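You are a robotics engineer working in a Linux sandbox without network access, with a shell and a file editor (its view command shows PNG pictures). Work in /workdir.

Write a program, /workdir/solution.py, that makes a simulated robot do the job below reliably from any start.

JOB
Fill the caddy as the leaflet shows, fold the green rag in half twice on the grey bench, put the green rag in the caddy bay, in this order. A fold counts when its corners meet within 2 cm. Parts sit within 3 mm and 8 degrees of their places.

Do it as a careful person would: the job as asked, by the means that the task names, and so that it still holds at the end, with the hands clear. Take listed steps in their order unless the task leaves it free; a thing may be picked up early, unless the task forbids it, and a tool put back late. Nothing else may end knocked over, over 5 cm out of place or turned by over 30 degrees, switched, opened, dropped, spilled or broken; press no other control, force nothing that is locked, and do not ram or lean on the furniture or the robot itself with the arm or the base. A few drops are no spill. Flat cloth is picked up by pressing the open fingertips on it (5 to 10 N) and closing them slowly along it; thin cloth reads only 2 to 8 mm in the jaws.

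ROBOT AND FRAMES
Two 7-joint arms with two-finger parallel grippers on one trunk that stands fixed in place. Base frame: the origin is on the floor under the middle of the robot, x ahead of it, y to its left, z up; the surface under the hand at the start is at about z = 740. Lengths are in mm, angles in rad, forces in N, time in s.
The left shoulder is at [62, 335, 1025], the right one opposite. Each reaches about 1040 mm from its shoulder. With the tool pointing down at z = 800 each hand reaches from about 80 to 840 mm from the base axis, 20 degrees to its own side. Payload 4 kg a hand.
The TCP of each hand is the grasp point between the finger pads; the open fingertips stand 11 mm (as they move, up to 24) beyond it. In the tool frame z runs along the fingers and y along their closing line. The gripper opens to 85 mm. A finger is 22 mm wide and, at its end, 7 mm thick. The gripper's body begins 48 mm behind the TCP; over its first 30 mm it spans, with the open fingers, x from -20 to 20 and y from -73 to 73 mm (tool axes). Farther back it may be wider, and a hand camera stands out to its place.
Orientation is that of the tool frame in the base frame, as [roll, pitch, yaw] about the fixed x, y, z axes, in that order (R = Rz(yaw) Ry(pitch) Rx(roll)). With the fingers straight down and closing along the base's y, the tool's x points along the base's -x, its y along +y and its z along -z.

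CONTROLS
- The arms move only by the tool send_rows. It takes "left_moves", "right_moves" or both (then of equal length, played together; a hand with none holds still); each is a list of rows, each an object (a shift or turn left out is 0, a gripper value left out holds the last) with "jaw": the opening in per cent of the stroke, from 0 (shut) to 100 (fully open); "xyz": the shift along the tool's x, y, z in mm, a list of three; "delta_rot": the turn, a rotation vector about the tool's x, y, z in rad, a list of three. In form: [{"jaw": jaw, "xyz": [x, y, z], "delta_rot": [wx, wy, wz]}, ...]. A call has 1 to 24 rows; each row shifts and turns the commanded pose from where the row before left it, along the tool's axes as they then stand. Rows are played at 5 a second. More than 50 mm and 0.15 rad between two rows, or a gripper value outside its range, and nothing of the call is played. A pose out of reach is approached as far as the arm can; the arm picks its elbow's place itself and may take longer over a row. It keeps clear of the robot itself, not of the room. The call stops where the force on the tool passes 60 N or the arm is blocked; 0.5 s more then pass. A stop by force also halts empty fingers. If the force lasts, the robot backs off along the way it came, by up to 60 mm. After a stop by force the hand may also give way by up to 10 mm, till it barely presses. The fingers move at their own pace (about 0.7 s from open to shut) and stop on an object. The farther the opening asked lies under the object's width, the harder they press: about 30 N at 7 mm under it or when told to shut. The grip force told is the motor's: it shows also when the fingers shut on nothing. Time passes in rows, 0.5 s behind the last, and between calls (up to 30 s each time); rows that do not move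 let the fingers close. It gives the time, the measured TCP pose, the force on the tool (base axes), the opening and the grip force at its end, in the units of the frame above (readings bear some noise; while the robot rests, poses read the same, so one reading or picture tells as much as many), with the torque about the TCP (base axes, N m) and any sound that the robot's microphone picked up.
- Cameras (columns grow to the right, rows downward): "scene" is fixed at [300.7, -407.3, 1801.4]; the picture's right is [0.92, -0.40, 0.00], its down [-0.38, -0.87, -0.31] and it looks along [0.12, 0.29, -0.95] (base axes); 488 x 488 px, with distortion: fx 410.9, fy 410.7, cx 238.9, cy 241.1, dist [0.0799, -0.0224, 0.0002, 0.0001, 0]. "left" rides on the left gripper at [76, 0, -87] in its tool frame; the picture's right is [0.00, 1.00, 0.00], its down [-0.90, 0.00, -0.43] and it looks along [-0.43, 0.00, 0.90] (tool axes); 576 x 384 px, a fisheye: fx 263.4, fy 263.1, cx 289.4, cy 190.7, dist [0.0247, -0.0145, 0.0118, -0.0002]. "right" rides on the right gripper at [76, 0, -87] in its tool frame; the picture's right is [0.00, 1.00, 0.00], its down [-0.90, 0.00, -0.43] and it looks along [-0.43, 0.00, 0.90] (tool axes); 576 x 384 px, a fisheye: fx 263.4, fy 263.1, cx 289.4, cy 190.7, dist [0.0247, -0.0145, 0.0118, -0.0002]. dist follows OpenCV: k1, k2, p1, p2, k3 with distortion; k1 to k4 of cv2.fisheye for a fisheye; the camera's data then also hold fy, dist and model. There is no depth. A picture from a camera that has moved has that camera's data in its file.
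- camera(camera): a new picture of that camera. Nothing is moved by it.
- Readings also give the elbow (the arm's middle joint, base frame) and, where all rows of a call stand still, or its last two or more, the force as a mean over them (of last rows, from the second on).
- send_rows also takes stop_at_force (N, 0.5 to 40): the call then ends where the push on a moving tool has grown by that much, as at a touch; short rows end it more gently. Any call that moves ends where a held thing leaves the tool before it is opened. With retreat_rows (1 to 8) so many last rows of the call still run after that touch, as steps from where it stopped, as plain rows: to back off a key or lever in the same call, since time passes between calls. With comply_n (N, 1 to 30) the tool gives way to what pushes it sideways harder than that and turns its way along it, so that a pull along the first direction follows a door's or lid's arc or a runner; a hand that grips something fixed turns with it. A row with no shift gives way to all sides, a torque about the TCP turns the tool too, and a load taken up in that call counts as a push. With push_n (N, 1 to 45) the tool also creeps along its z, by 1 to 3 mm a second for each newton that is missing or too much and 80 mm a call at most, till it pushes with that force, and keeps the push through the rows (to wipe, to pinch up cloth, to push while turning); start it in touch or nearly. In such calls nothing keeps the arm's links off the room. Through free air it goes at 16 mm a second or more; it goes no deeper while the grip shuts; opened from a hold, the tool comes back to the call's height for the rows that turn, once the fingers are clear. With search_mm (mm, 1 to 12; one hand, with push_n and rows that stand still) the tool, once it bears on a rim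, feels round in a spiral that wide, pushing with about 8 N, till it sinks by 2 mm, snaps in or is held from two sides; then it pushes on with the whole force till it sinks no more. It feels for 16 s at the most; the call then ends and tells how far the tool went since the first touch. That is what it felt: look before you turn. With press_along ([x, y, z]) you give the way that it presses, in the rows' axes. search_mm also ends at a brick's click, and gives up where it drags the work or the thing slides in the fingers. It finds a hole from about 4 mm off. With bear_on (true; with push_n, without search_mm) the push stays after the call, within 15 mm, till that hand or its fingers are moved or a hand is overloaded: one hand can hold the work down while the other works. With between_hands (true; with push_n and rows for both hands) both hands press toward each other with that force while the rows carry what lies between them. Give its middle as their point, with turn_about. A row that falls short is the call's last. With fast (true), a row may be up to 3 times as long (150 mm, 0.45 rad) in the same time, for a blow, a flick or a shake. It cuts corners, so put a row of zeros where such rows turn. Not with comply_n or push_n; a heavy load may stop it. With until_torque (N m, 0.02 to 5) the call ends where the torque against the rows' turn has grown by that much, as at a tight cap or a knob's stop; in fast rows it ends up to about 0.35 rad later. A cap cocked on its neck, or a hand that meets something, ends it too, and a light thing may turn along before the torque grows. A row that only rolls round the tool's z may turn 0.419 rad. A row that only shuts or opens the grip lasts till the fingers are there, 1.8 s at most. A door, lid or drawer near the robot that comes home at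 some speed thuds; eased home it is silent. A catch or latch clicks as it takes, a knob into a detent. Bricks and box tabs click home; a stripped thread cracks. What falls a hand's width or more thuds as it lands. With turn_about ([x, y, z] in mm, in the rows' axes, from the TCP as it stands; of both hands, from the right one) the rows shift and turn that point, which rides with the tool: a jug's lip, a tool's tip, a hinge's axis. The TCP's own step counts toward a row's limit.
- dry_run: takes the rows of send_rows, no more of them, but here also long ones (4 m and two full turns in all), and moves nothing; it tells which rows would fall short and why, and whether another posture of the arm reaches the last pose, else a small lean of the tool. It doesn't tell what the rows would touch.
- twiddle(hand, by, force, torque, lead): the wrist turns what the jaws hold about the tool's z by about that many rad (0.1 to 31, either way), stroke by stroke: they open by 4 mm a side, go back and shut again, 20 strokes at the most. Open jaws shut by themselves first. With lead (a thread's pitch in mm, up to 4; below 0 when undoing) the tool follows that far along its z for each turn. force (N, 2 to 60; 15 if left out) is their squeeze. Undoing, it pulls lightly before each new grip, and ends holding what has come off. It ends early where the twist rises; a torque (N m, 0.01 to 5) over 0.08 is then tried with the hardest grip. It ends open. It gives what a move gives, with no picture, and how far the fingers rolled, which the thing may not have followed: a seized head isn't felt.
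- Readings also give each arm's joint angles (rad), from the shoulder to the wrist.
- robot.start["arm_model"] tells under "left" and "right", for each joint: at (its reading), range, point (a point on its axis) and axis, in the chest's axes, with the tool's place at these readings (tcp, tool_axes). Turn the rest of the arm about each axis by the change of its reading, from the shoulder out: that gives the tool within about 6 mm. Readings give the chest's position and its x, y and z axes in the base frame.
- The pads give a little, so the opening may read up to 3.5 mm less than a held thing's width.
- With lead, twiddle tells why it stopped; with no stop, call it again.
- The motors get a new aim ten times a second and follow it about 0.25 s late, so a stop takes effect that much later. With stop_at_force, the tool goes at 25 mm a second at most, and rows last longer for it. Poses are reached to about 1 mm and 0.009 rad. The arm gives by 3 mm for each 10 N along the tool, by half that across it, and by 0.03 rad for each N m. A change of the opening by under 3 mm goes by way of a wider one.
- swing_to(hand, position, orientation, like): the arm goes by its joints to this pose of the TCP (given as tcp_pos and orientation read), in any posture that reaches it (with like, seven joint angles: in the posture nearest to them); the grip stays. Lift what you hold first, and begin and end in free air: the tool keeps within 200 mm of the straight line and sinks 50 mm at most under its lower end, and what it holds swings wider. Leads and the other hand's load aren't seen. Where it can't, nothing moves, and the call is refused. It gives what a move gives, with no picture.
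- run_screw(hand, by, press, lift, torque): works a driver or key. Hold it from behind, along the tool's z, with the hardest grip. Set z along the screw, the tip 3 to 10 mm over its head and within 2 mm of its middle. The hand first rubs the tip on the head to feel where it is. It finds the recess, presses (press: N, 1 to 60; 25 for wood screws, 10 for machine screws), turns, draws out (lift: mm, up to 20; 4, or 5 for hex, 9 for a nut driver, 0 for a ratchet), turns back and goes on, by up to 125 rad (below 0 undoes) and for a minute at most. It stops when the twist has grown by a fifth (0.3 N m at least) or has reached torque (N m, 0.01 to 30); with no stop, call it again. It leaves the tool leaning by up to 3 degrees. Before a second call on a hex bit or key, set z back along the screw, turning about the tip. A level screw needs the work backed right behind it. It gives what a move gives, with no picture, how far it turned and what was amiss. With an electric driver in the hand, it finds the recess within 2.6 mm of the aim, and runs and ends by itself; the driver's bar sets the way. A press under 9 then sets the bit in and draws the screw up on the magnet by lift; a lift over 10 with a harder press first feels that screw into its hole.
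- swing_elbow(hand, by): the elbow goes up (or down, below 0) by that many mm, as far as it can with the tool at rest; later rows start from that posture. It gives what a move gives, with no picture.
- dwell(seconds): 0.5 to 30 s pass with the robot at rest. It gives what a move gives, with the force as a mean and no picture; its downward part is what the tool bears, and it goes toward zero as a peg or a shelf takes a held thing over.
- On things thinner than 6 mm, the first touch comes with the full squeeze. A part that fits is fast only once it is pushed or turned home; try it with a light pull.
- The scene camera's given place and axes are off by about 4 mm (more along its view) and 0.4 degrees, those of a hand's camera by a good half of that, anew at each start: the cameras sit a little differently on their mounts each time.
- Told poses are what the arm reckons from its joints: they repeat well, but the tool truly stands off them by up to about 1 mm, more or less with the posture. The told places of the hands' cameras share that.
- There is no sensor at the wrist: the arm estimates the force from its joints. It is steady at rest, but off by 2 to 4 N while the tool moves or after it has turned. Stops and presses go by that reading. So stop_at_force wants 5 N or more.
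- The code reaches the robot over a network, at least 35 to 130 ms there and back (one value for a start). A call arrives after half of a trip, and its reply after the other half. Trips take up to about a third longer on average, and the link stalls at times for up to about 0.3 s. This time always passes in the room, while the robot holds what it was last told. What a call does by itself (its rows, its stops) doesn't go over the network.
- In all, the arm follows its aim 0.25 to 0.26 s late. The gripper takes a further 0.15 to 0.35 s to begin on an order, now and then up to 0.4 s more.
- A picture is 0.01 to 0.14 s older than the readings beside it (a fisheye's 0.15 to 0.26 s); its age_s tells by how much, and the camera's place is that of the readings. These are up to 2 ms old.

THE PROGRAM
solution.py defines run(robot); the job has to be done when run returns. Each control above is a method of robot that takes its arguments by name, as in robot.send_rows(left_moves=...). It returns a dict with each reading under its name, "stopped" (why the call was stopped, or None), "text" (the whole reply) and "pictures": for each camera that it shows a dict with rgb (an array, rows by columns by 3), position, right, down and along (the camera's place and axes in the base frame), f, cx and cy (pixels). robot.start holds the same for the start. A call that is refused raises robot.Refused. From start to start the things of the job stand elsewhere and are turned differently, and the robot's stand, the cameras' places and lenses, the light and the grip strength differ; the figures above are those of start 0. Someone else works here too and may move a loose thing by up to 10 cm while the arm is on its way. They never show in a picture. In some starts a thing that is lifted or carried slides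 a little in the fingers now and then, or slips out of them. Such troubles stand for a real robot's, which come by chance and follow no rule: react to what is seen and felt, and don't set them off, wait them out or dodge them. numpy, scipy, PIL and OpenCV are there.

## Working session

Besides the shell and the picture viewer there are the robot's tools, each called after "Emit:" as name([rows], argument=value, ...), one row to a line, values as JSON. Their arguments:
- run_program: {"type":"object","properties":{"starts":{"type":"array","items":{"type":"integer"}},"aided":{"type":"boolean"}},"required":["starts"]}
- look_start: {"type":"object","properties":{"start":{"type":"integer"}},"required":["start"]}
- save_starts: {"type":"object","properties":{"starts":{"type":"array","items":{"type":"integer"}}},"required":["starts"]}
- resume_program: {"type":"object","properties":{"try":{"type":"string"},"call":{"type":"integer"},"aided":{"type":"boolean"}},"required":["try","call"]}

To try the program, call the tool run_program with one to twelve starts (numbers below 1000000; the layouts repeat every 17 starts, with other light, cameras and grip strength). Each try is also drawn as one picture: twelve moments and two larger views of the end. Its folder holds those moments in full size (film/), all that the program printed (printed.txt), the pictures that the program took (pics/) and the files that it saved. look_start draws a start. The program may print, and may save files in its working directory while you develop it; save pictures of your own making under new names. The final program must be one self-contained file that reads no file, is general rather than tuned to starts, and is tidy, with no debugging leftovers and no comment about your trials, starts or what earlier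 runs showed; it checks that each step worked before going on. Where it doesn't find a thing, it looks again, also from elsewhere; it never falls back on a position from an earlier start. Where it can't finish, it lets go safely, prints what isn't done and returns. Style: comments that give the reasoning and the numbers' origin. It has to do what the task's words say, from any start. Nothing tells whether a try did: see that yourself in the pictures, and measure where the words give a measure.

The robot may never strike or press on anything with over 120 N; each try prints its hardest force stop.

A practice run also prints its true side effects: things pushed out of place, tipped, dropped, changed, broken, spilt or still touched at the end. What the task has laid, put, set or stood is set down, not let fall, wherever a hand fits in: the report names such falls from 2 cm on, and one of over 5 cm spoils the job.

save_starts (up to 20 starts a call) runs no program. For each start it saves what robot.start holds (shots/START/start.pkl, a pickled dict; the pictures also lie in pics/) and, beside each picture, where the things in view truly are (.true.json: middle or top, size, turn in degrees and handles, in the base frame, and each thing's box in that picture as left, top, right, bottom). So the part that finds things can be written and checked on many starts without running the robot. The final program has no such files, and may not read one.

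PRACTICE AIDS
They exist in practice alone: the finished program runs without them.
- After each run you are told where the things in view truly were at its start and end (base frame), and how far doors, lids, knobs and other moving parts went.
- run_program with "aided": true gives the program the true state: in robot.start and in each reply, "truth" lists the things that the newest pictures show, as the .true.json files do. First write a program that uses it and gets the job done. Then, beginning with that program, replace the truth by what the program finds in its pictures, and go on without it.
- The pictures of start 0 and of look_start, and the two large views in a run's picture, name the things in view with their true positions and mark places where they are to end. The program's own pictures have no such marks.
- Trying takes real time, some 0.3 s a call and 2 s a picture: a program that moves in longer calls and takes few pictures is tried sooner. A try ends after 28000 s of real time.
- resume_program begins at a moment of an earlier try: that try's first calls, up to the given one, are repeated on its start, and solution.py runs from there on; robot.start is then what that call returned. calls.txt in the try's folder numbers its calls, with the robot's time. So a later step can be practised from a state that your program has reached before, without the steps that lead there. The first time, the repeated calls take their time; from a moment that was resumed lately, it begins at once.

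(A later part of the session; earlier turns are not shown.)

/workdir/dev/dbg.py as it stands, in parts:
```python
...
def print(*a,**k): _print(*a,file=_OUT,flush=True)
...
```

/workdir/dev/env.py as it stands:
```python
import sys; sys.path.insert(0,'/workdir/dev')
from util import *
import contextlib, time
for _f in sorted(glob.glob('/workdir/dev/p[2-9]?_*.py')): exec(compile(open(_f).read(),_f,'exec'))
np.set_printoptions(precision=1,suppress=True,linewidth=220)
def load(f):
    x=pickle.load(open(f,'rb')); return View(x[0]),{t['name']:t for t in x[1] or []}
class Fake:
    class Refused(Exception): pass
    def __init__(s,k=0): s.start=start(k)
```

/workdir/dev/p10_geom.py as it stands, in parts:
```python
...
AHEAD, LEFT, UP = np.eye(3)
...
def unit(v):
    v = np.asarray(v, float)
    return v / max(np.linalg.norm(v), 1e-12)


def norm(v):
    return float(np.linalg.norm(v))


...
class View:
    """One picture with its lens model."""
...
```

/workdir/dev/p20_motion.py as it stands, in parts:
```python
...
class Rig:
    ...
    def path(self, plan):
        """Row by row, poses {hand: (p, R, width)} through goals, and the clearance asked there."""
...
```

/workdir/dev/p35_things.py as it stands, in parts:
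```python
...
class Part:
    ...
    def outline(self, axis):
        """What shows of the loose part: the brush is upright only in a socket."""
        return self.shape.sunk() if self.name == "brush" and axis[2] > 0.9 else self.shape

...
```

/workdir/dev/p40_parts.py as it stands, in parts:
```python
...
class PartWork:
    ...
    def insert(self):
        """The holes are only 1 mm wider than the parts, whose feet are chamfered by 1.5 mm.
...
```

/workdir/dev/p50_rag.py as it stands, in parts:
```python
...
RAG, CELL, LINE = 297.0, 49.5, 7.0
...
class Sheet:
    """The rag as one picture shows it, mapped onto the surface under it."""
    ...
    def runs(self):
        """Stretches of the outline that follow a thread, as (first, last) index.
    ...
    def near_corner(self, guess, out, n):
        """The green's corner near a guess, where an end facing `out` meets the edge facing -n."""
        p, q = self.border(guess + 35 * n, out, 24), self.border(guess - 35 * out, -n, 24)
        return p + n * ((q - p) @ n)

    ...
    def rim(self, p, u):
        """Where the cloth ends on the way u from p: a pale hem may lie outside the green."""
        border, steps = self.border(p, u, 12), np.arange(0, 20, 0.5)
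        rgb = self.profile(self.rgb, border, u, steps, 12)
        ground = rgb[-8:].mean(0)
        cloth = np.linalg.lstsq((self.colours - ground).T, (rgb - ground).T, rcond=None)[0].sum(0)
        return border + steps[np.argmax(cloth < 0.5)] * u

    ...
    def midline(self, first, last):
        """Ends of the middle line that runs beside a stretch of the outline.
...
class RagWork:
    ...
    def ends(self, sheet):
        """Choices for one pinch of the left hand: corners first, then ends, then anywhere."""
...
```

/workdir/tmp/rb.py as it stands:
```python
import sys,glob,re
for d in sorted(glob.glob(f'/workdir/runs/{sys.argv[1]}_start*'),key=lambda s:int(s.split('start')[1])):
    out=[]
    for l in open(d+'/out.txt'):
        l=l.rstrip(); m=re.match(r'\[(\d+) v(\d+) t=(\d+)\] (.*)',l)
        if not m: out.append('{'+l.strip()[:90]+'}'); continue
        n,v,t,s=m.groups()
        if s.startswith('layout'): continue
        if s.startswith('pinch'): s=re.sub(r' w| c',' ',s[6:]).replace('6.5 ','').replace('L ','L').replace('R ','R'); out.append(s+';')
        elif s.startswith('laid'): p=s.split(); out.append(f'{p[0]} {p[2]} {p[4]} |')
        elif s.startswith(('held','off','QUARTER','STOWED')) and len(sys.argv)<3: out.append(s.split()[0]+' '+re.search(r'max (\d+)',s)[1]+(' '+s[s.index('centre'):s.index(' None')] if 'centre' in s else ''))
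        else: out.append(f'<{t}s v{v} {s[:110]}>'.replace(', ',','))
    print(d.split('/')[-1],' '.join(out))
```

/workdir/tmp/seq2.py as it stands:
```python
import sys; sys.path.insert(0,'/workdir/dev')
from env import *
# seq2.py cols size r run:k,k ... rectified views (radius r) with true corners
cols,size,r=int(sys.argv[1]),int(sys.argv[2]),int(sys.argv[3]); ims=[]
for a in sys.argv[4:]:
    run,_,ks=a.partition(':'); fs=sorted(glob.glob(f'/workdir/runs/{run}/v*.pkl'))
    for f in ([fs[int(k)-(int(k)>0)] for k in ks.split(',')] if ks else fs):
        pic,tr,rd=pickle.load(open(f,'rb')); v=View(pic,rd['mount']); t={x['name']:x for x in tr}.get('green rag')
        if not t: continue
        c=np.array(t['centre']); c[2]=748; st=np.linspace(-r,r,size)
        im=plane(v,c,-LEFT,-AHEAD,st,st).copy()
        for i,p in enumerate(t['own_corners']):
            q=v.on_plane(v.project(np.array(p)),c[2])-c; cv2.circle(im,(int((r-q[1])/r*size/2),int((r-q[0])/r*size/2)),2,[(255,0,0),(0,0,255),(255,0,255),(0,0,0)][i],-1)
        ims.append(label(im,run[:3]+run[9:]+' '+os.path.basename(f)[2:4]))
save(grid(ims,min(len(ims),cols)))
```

View /workdir/tmp/a.png

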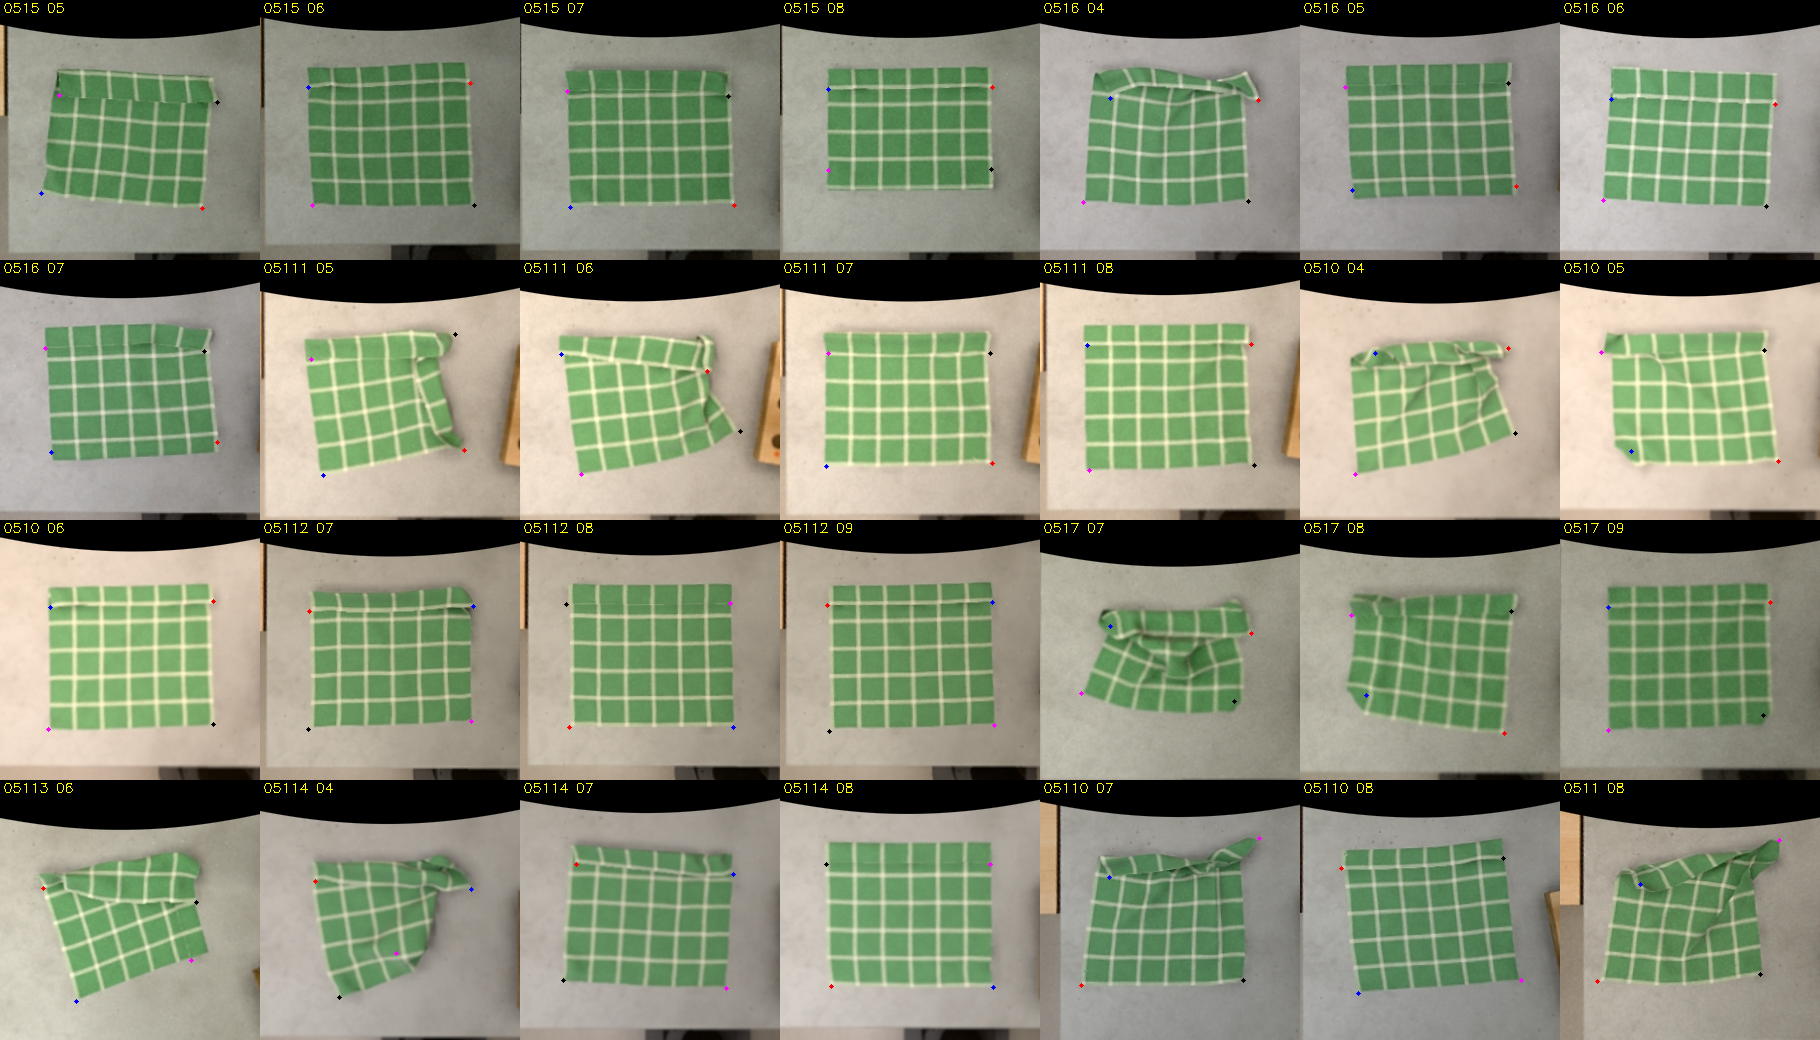

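```bash
cd /workdir; export OMP_NUM_THREADS=1; python3 tmp/rb.py 053 | cut -c1-900; python3 tmp/seq2.py 7 260 230 053_start0:5,6,7,9 053_start1:11,12,13 053_start5:5,6,7 053_start6:8,9,10 053_start7:5,6,7 053_start11:11,12,13,15 053_start13:13,14,15,17
```

```text
053_start0 <21s v1 OPEN> L2.9 1@46; L2.5 3@39; R3.6 0@97; laid 181 0.3 | R2.5 1@35; laid 352 0.45 | L2.5 3@57 R2.5 0@21; laid 213 0.78 | L2.5 3@62 R0.0 2@67; 8 R3.2 2@50; <224s v6 FOLD1 1.6 [126,104,-31,-53]> laid 225 0.44 | <250s v7 HALF top-bottom [[2,3],[15,8]] z [-18,1,2,-8] [289.8 143.2   0.9]> held 18 off 15 QUARTER 15 <286s v9 BAY 122 12.3> STOWED 160 centre [-51.6  16.8  17. ] {trying again: the rag is not all in the bay} <320s v11 OPEN> {trying again: the hand finds no place to take the rag} <334s v12 OPEN> {trying again: the hand finds no place to take the rag} <348s v13 OPEN> {trying again: the hand finds no place to take the rag} <363s v14 OPEN> {trying again: the hand finds no place to take the rag} <378s v15 OPEN> {trying again: the hand finds no place to take the rag} <393s v16 OPEN> {trying again: the hand finds no place to take the rag} <407s v17 OPEN> {trying again: the
053_start1 <21s v1 OPEN> L6.4 1@34; L3.6 3@52; R2.4 1@33; laid 208 0.26 | R5.2 3@58; laid 96 0.33 | <157s v5 OPEN> L2.4 1@19; R2.4 0@75; laid 248 0.5 | R2.4 2@45; laid 191 0.51 | <267s v8 OPEN> L2.4 3@36; R1.2 2@84; 8 R2.4 2@82; laid 306 0.52 | R2.4 0@41; laid 220 0.76 | L2.4 2@22 R2.4 1@25; laid 260 0.82 | L2.4 2@48 R2.4 1@63; <443s v12 FOLD1 1.6 [128,125,-39,-54]> laid 230 0.46 | <470s v13 HALF top-bottom [[5,22],[-36,11]] z [1,6,-24,-15] [299.6 146.2   0.9]> held 178 off 182 {trying again: the folded rag measures 153 by 145 mm} <501s v15 TIME>
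053_start3 <24s v1 OPEN> L3.6 2@43; L2.4 2@38; R1.6 1@31; laid 258 0.64 | R2.4 0@36; laid 360 0.42 | <156s v5 OPEN> L3.2 0@46; L3.6 2@18; R3.2 3@81; laid 265 0.35 | R2.4 1@34; laid 225 0.62 | <296s v9 OPEN> L3.2 2@36; L5.2 0@26; R2.4 1@61; laid 229 0.47 | R2.4 3@29; laid 199 0.29 | <431s v13 OPEN> L2.4 2@41; L2.4 0@46; R2.4 2@88; laid 297 0.62 | R2.4 1@33; laid 237 0.67 | <559s v16 TIME>
053_start5 <24s v1 OPEN> L2.0 2@25; L2.4 0@43; R2.4 2@76; laid 277 0.65 | R2.4 3@33; laid 217 0.76 | L2.4 1@28 R2.4 2@25; laid 254 0.8 | L2.4 1@55 R2.0 2@59; <213s v6 FOLD1 1.6 [124,111,-49,-53]> laid 235 0.47 | <238s v7 HALF top-bottom [[20,-25],[14,11]] z [-33,-13,4,1] [292.3 148.    0.9]> held 144 off 144 {trying again: the folded rag measures 168 by 151 mm} <276s v10 OPEN> L2.0 3@17; R0.0 3@68; 8 R0.0 3@57; 9.5 R2.4 3@46; laid 320 0.48 | R2.7 0@23; laid 200 0.41 | <397s v13 OPEN> L13.6 1@47; L4.4 3@26; R2.4 1@92; laid 279 0.46 | R2.4 0@27; laid 146 0.63 | <524s v16 TIME>
053_start6 <22s v1 OPEN> L4.0 1@47; L0.0 3@44; 8 L2.4 3@40; R1.9 0@20; laid 224 0.71 | L2.4 2@25 R1.9 1@51; laid 203 0.73 | L2.4 3@24 R2.4 0@26; laid 259 0.79 | L2.4 2@22 R2.9 1@26; laid 262 0.79 | L2.4 3@23 R2.4 0@26; laid 262 0.8 | L1.9 3@30 R2.4 0@47; <314s v9 FOLD1 1.6 [129,90,-26,-33]> laid 221 0.48 | {trying again: the first fold came out 289 by 162 mm} L1.9 3@101 R0@80; laid 179 0.5 | <400s v12 OPEN> L4.0 0@64; L4.0 2@42; R3.6 0@69; laid 164 0.28 | R2.4 0@92; laid 150 0.28 | <530s v15 TIME>
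053_start7 <22s v1 OPEN> L11.9 2@51; L1.9 3@39; R2.4 2@69; laid 192 0.4 | R2.4 2@26; laid 254 0.68 | L2.4 0@29 R2.4 1@24; laid 262 0.81 | L2.4 0@63 R2.4 1@56; <221s v6 FOLD1 1.6 [126,125,-53,-54]> laid 243 0.48 | {trying again: the first fold came out 271 by 144 mm} <264s v8 OPEN> L1.6 1@36; {!117 STOP stopped in row 23 (left hand): the held thing left the tool; the commanded pose } {trying again: stopped in row 23 (left hand): the held thing left the tool; the commanded p} <295s v9 OPEN> L4.1 2@16; L1.1 3@19; 8 L2.4 3@27; R1.9 2@21; laid 268 0.53 | R2.7 2@32; laid 190 0.53 | L2.4 0@38 R2.4 1@25; laid 225 0.63 | <487s v13 TIME>
053_start8 <21s v1 OPEN> L4.5 2@7; L2.1 0@21; R2.1 2@67; {trying again: the way is blocked by the other arm} <130s v4 OPEN> L6.6 1@21; L2.1 3@40; R1.8 2@30; laid 290 0.61 | R2.4 0@38; laid 199 0.45 | <268s v8 OPEN> L0.0 1@44; 8 L2.4 1@40; R2.4 3@72; laid 310 0.43 | R2.4 2@34; laid 205 0.41 | <381s v11 OPEN> L2.4 3@40; R2.4 0@76; laid 331 0.46 | R2.1 0@52; laid 191 0.44 | <481s v13 TIME>
053_start10 <19s v1 OPEN> L4.0 2@35; L4.8 0@38; R2.9 2@42; laid 200 0.43 | R2.5 2@72; laid 184 0.34 | <166s v5 OPEN> L2.9 2@31; L3.6 0@31; R3.2 1@65; laid 263 0.57 | R2.5 3@26; laid 191 0.42 | <317s v9 OPEN> L2.1 2@36; R5.1 0@19; laid 232 0.28 | R2.1 0@56; laid 327 0.47 | L3.6 2@63 R2.5 3@27; laid 199 0.65 | L2.5 1@22 R2.5 0@32; laid 231 0.78 | <502s v13 TIME>
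053_start11 <25s v1 OPEN> L4.1 1@21; L3.2 0@28; R3.2 2@12; laid 139 0.31 | {!50 ['right hand out of reach, : row 11 (row 11: the arm would meet the other arm; short b} R2.0 1@36; laid 230 0.4 | <165s v5 OPEN> L2.8 1@18; L2.4 3@34; R2.0 0@80; laid 289 0.54 | R2.4 2@43; laid 207 0.63 | L2.4 0@26 R2.4 1@25; laid 252 0.78 | L2.4 3@24 R2.4 2@25; laid 257 0.79 | L2.4 0@26 R2.4 1@40; laid 239 0.79 | L2.4 0@60 R2.4 1@44; <444s v12 FOLD1 1.7 [143,126,-30,-56]> laid 236 0.45 | <470s v13 HALF top-bottom [[-19,-6],[5,-9]] z [2,1,4,-11] [301.1 149.7   0.9]> held 21 off 20 QUARTER 20 <506s v15 BAY 136 3.2> STOWED 31 centre [-9.3  2.2  5. ] QUARTER 31 <526s v16 END max 31 x [-4,-3,10,-3] y [4,12,-16,2] z [8,7,8,14]>
053_start12 <21s v1 OPEN> L3.5 2@20; L3.5 0@24; R1.5 2@54; laid 245 0.4 | R2.0 0@46; laid 132 0.27 | <163s v5 OPEN> L3.2 0@11; L2.5 2@34; R2.5 1@36; laid 190 0.66 | R2.0 0@104; laid 287 0.34 | <307s v9 OPEN> L2.5 3@40; R2.0 1@20; laid 176 0.55 | R2.0 0@44; laid 212 0.57 | L2.5 2@34 R2.5 1@15; laid 237 0.71 | L2.5 3@26 R2.5 0@24; laid 245 0.8 | <490s v13 TIME>
053_start13 <20s v1 OPEN> L6.0 2@32; L3.2 0@36; R3.7 2@45; laid 220 0.46 | R7.1 2@31; laid 279 0.36 | <163s v5 OPEN> L3.7 2@27; L3.2 0@41; R3.9 1@55; laid 217 0.25 | R3.7 3@89; laid 103 0.36 | <306s v9 OPEN> L2.8 0@37; L2.3 2@35; R7.6 1@51; laid 173 0.35 | R2.3 3@33; laid 211 0.75 | L2.3 1@22 R2.3 0@29; laid 251 0.8 | L2.3 1@58 R2.3 0@59; <489s v14 FOLD1 1.6 [124,108,-51,-53]> laid 239 0.47 | <515s v15 HALF top-bottom [[9,-4],[5,-8]] z [14,11,-9,10] [296.7 144.4   0.9]> held 24 off 23 QUARTER 23 <552s v17 BAY 138 4.8> STOWED 14 centre [-1.8 -5.9  5. ] QUARTER 14 <569s v18 END max 14 x [-5,-1,-1,8] y [-4,4,-3,2] z [7,9,31,8]>
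053_start14 <20s v1 OPEN> L4.0 2@29; L2.4 3@45; R1.6 2@88; laid 263 0.51 | L2.4 2@27 R2.4 1@30; laid 240 0.63 | <178s v6 OPEN> L1.6 1@47; R2.4 3@60; laid 294 0.59 | <256s v9 OPEN> L3.2 2@37; L2.4 0@47; R4.8 1@54; laid 219 0.33 | R3.2 1@70; laid 324 0.42 | L3.2 0@57 R2.4 3@3; laid 232 0.45 | <438s v14 OPEN> L2.8 0@36; L2.4 2@39; R2.4 0@48; laid 332 0.38 | R2.0 3@24; laid 185 0.58 | <564s v17 TIME>
```

View /workdir/tmp/a.png

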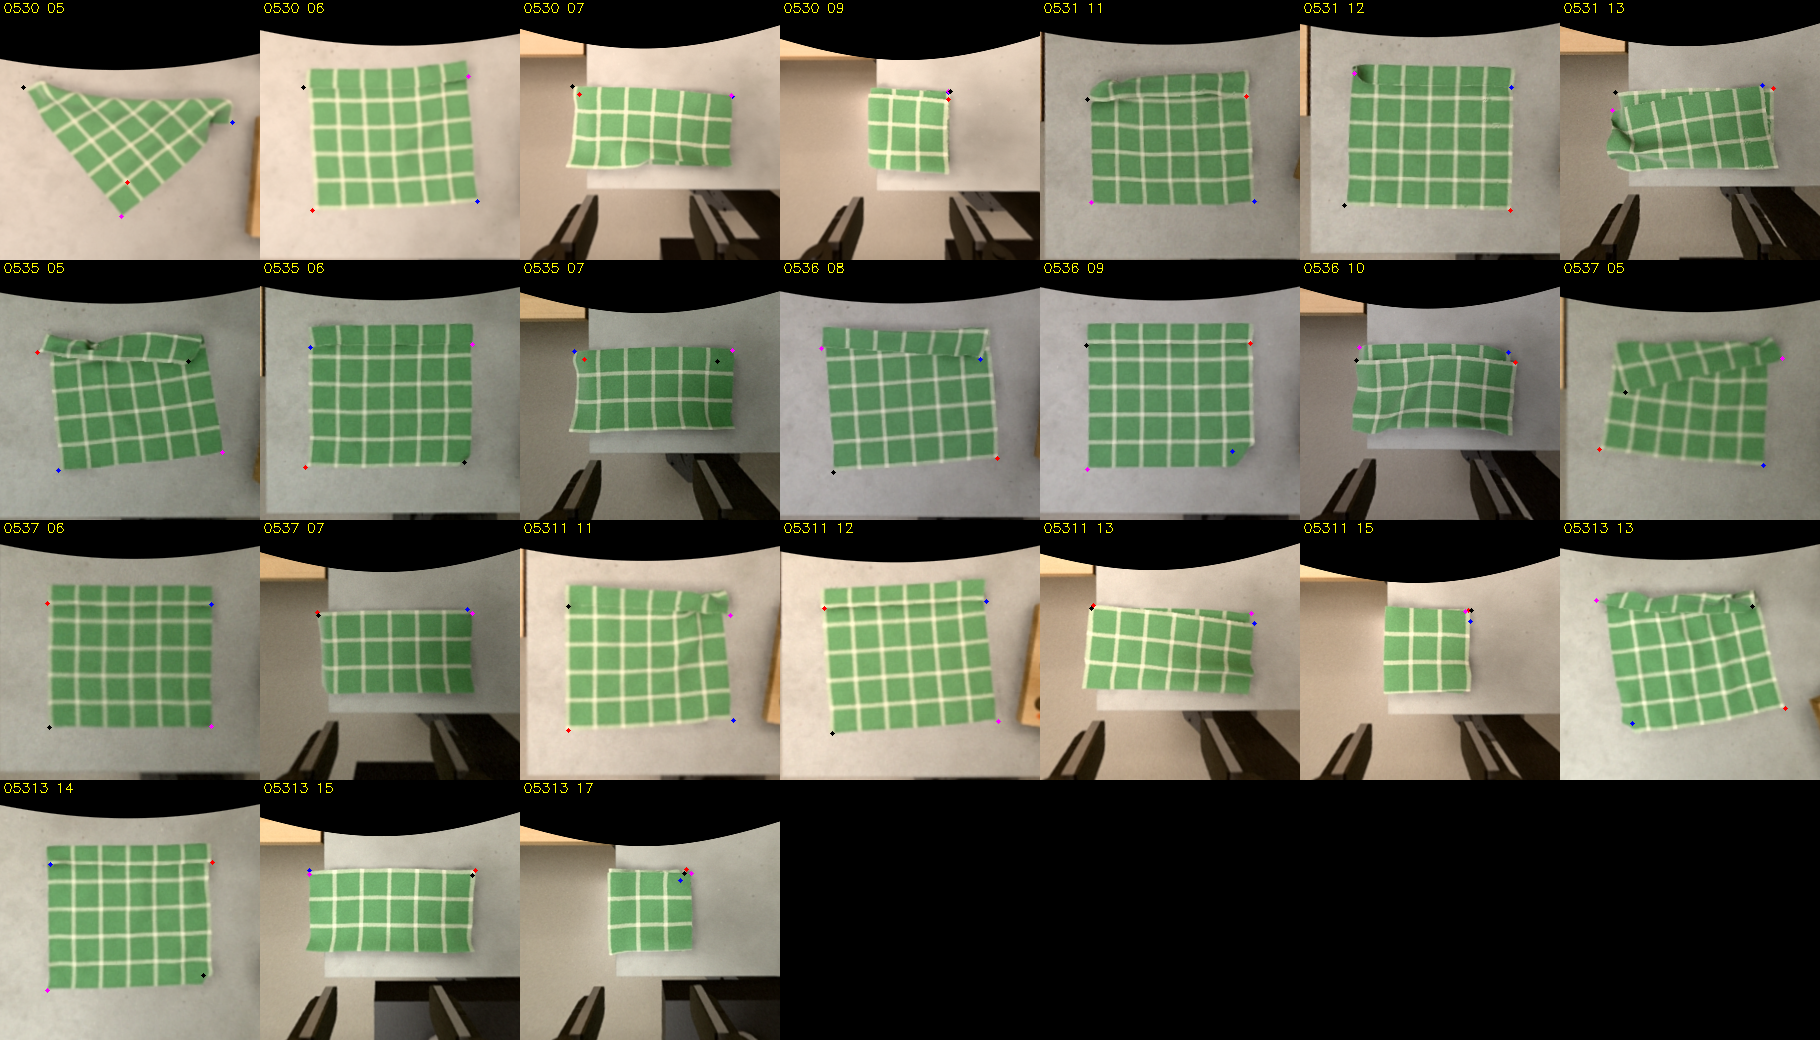

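```bash
cd /workdir; export OMP_NUM_THREADS=1; cat dev/env.py dev/mk.sh; cat > tmp/cg.py <<'E'
import sys; sys.path.insert(0,'/workdir/dev')
from env import *
for f in sorted(glob.glob('/workdir/runs/05[123]_start*/v*l.pkl')):
    pic,tr,rd=pickle.load(open(f,'rb')); t={x['name']:x for x in tr}.get('green rag')
    if not t or t['lies_open']<0.7 or rd['left_gripper_width']<40 or rd['right_gripper_width']<30: continue
    s=Sheet(View(pic,rd['mount'])); c=np.array(t['own_corners'])
    ms=[(r,s.midline(*r)) for r in s.runs()]; ms=[m for m in ms if m[1] is not None]
    if not ms: print(f[14:-4],t['lies_open'],'-'); continue
    (first,last),ends=ms[0]; e=unit(ends[1]-ends[0]); n=np.cross(UP,e); out=[]
    for p,o in ((ends[0],-e),(ends[1],e)):
        k=s.near_corner(p-RAG/2*n,o,n); d=unit(o-n); gap=k@d-(s.outline@d).max()
        i=np.argmin(np.linalg.norm((c-k)[:,:2],axis=1)); 
        out.append(f"gap {gap:.1f} c{i} off {((k-c[i])@d):.0f} z{c[i][2]-740:.0f} mid {(p-c[i])@n:.0f} rim {(s.rim(p+20*n,o)-c[i])@o:.0f}")
    print(f[14:-4],t['lies_open'],out)
E
python3 tmp/cg.py
```

```text
import sys; sys.path.insert(0,'/workdir/dev')
from util import *
import contextlib, time
for _f in sorted(glob.glob('/workdir/dev/p[2-9]?_*.py')): exec(compile(open(_f).read(),_f,'exec'))
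np.set_printoptions(precision=1,suppress=True,linewidth=220)
def load(f):
    x=pickle.load(open(f,'rb')); return View(x[0]),{t['name']:t for t in x[1] or []}
class Fake:
    class Refused(Exception): pass
    def __init__(s,k=0): s.start=start(k)
#!/bin/bash
cd /workdir/dev; cat "$@" > ../solution.py; python3 -c "import ast;ast.parse(open('/workdir/solution.py').read())"
051_start0/v005_71l 0.79 -
051_start0/v006_88l 0.89 ['gap 1.8 c2 off -5 z1 mid 145 rim -5', 'gap 1.7 c3 off -5 z1 mid 145 rim 2']
051_start1/v008_120l 0.72 -
051_start10/v007_88l 0.78 -
051_start10/v008_105l 0.87 ['gap 1.9 c1 off -4 z5 mid 145 rim 8', 'gap -2.0 c2 off -7 z5 mid 146 rim -10']
051_start11/v006_92l 0.7 -
051_start11/v007_109l 0.82 -
051_start11/v008_126l 0.85 ['gap 0.7 c2 off -1 z1 mid 148 rim 1', 'gap 1.0 c3 off -9 z8 mid 147 rim -6']
051_start12/v007_88l 0.8 ['gap 3.6 c1 off 18 z16 mid 115 rim -7', 'gap -3.8 c0 off 15 z3 mid 118 rim 4']
051_start12/v008_105l 0.87 ['gap 0.5 c0 off -15 z2 mid 148 rim -1', 'gap 1.1 c1 off -8 z1 mid 148 rim -5']
051_start12/v009_122l 0.89 ['gap 0.5 c3 off -13 z1 mid 151 rim -5', 'gap 1.4 c2 off -5 z1 mid 149 rim -3']
051_start14/v007_97l 0.82 ['gap -0.0 c3 off -7 z1 mid 146 rim -1', 'gap 1.4 c2 off -6 z1 mid 149 rim 1']
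051_start14/v008_114l 0.86 ['gap 3.0 c0 off -7 z1 mid 147 rim 12', 'gap -1.4 c1 off -10 z3 mid 147 rim -5']
051_start5/v005_69l 0.79 -
051_start5/v006_86l 0.86 -
051_start5/v007_103l 0.85 -
051_start5/v008_120l 0.77 -
051_start6/v004_54l 0.77 -
051_start6/v005_71l 0.82 -
051_start6/v006_88l 0.82 ['gap 1.3 c2 off -6 z1 mid 151 rim -2', 'gap 2.8 c3 off -5 z1 mid 148 rim 3']
051_start6/v007_105l 0.81 -
051_start7/v008_107l 0.77 -
051_start7/v009_124l 0.87 ['gap 0.0 c2 off -7 z1 mid 147 rim -6', 'gap 7.4 c3 off 15 z1 mid 130 rim 16']
052_start1/v007_100l 0.76 -
052_start1/v008_117l 0.87 ['gap 2.3 c2 off 4 z15 mid 139 rim -2', 'gap 0.9 c3 off -9 z1 mid 144 rim 3']
052_start10/v005_75l 0.94 ['gap -0.1 c1 off -7 z3 mid 146 rim -3', 'gap 2.7 c2 off -1 z1 mid 139 rim -7']
052_start10/v006_80l 0.94 ['gap 0.1 c1 off -7 z3 mid 147 rim -3', 'gap 2.8 c2 off -1 z1 mid 139 rim -8']
052_start12/v004_53l 0.76 -
052_start12/v005_70l 0.83 -
052_start12/v006_87l 0.87 ['gap -0.4 c3 off -12 z4 mid 150 rim -5', 'gap 1.7 c2 off -3 z1 mid 147 rim 0']
052_start12/v007_104l 0.84 -
052_start13/v006_78l 0.92 -
052_start13/v007_95l 0.84 ['gap -1.2 c3 off -8 z1 mid 145 rim -4', 'gap -0.1 c0 off -12 z1 mid 147 rim -1']
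052_start13/v008_112l 0.91 ['gap -1.8 c1 off -7 z10 mid 146 rim -2', 'gap 0.3 c2 off -6 z1 mid 149 rim -2']
052_start13/v009_129l 0.9 ['gap 0.0 c3 off -7 z1 mid 147 rim -3', 'gap 1.8 c0 off -6 z3 mid 145 rim 3']
052_start5/v008_119l 0.97 ['gap 1.4 c0 off -13 z1 mid 147 rim -1', 'gap 2.1 c1 off -8 z1 mid 147 rim -1']
052_start6/v007_105l 0.79 -
053_start0/v006_85l 0.87 ['gap 1.0 c0 off -13 z3 mid 144 rim -3', 'gap -0.6 c1 off -8 z1 mid 144 rim -7']
053_start1/v011_164l 0.79 -
053_start1/v012_181l 0.88 ['gap 0.4 c3 off -10 z1 mid 145 rim -7', 'gap 0.7 c0 off -10 z1 mid 148 rim 0']
053_start11/v010_146l 0.83 -
053_start11/v011_163l 0.8 -
053_start11/v012_180l 0.88 ['gap -0.2 c3 off -5 z3 mid 148 rim 4', 'gap 1.5 c2 off -7 z1 mid 148 rim -10']
053_start12/v013_190l 0.72 -
053_start13/v013_187l 0.77 -
053_start13/v014_204l 0.85 ['gap -1.2 c2 off -5 z7 mid 146 rim -3', 'gap 7.3 c3 off 16 z1 mid 128 rim 14']
053_start5/v005_70l 0.77 -
053_start5/v006_87l 0.87 ['gap 0.1 c0 off -14 z5 mid 145 rim -6', 'gap 6.9 c3 off 13 z20 mid 134 rim 18']
053_start6/v005_63l 0.77 -
053_start6/v006_80l 0.76 -
053_start6/v007_97l 0.86 -
053_start6/v008_114l 0.84 -
053_start6/v009_131l 0.86 ['gap 0.4 c2 off -7 z1 mid 151 rim -3', 'gap 12.6 c1 off 34 z1 mid 121 rim 37']
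053_start7/v005_68l 0.72 -
053_start7/v006_85l 0.87 ['gap 1.3 c3 off -9 z1 mid 148 rim 2', 'gap 1.7 c2 off -3 z1 mid 144 rim -3']
```

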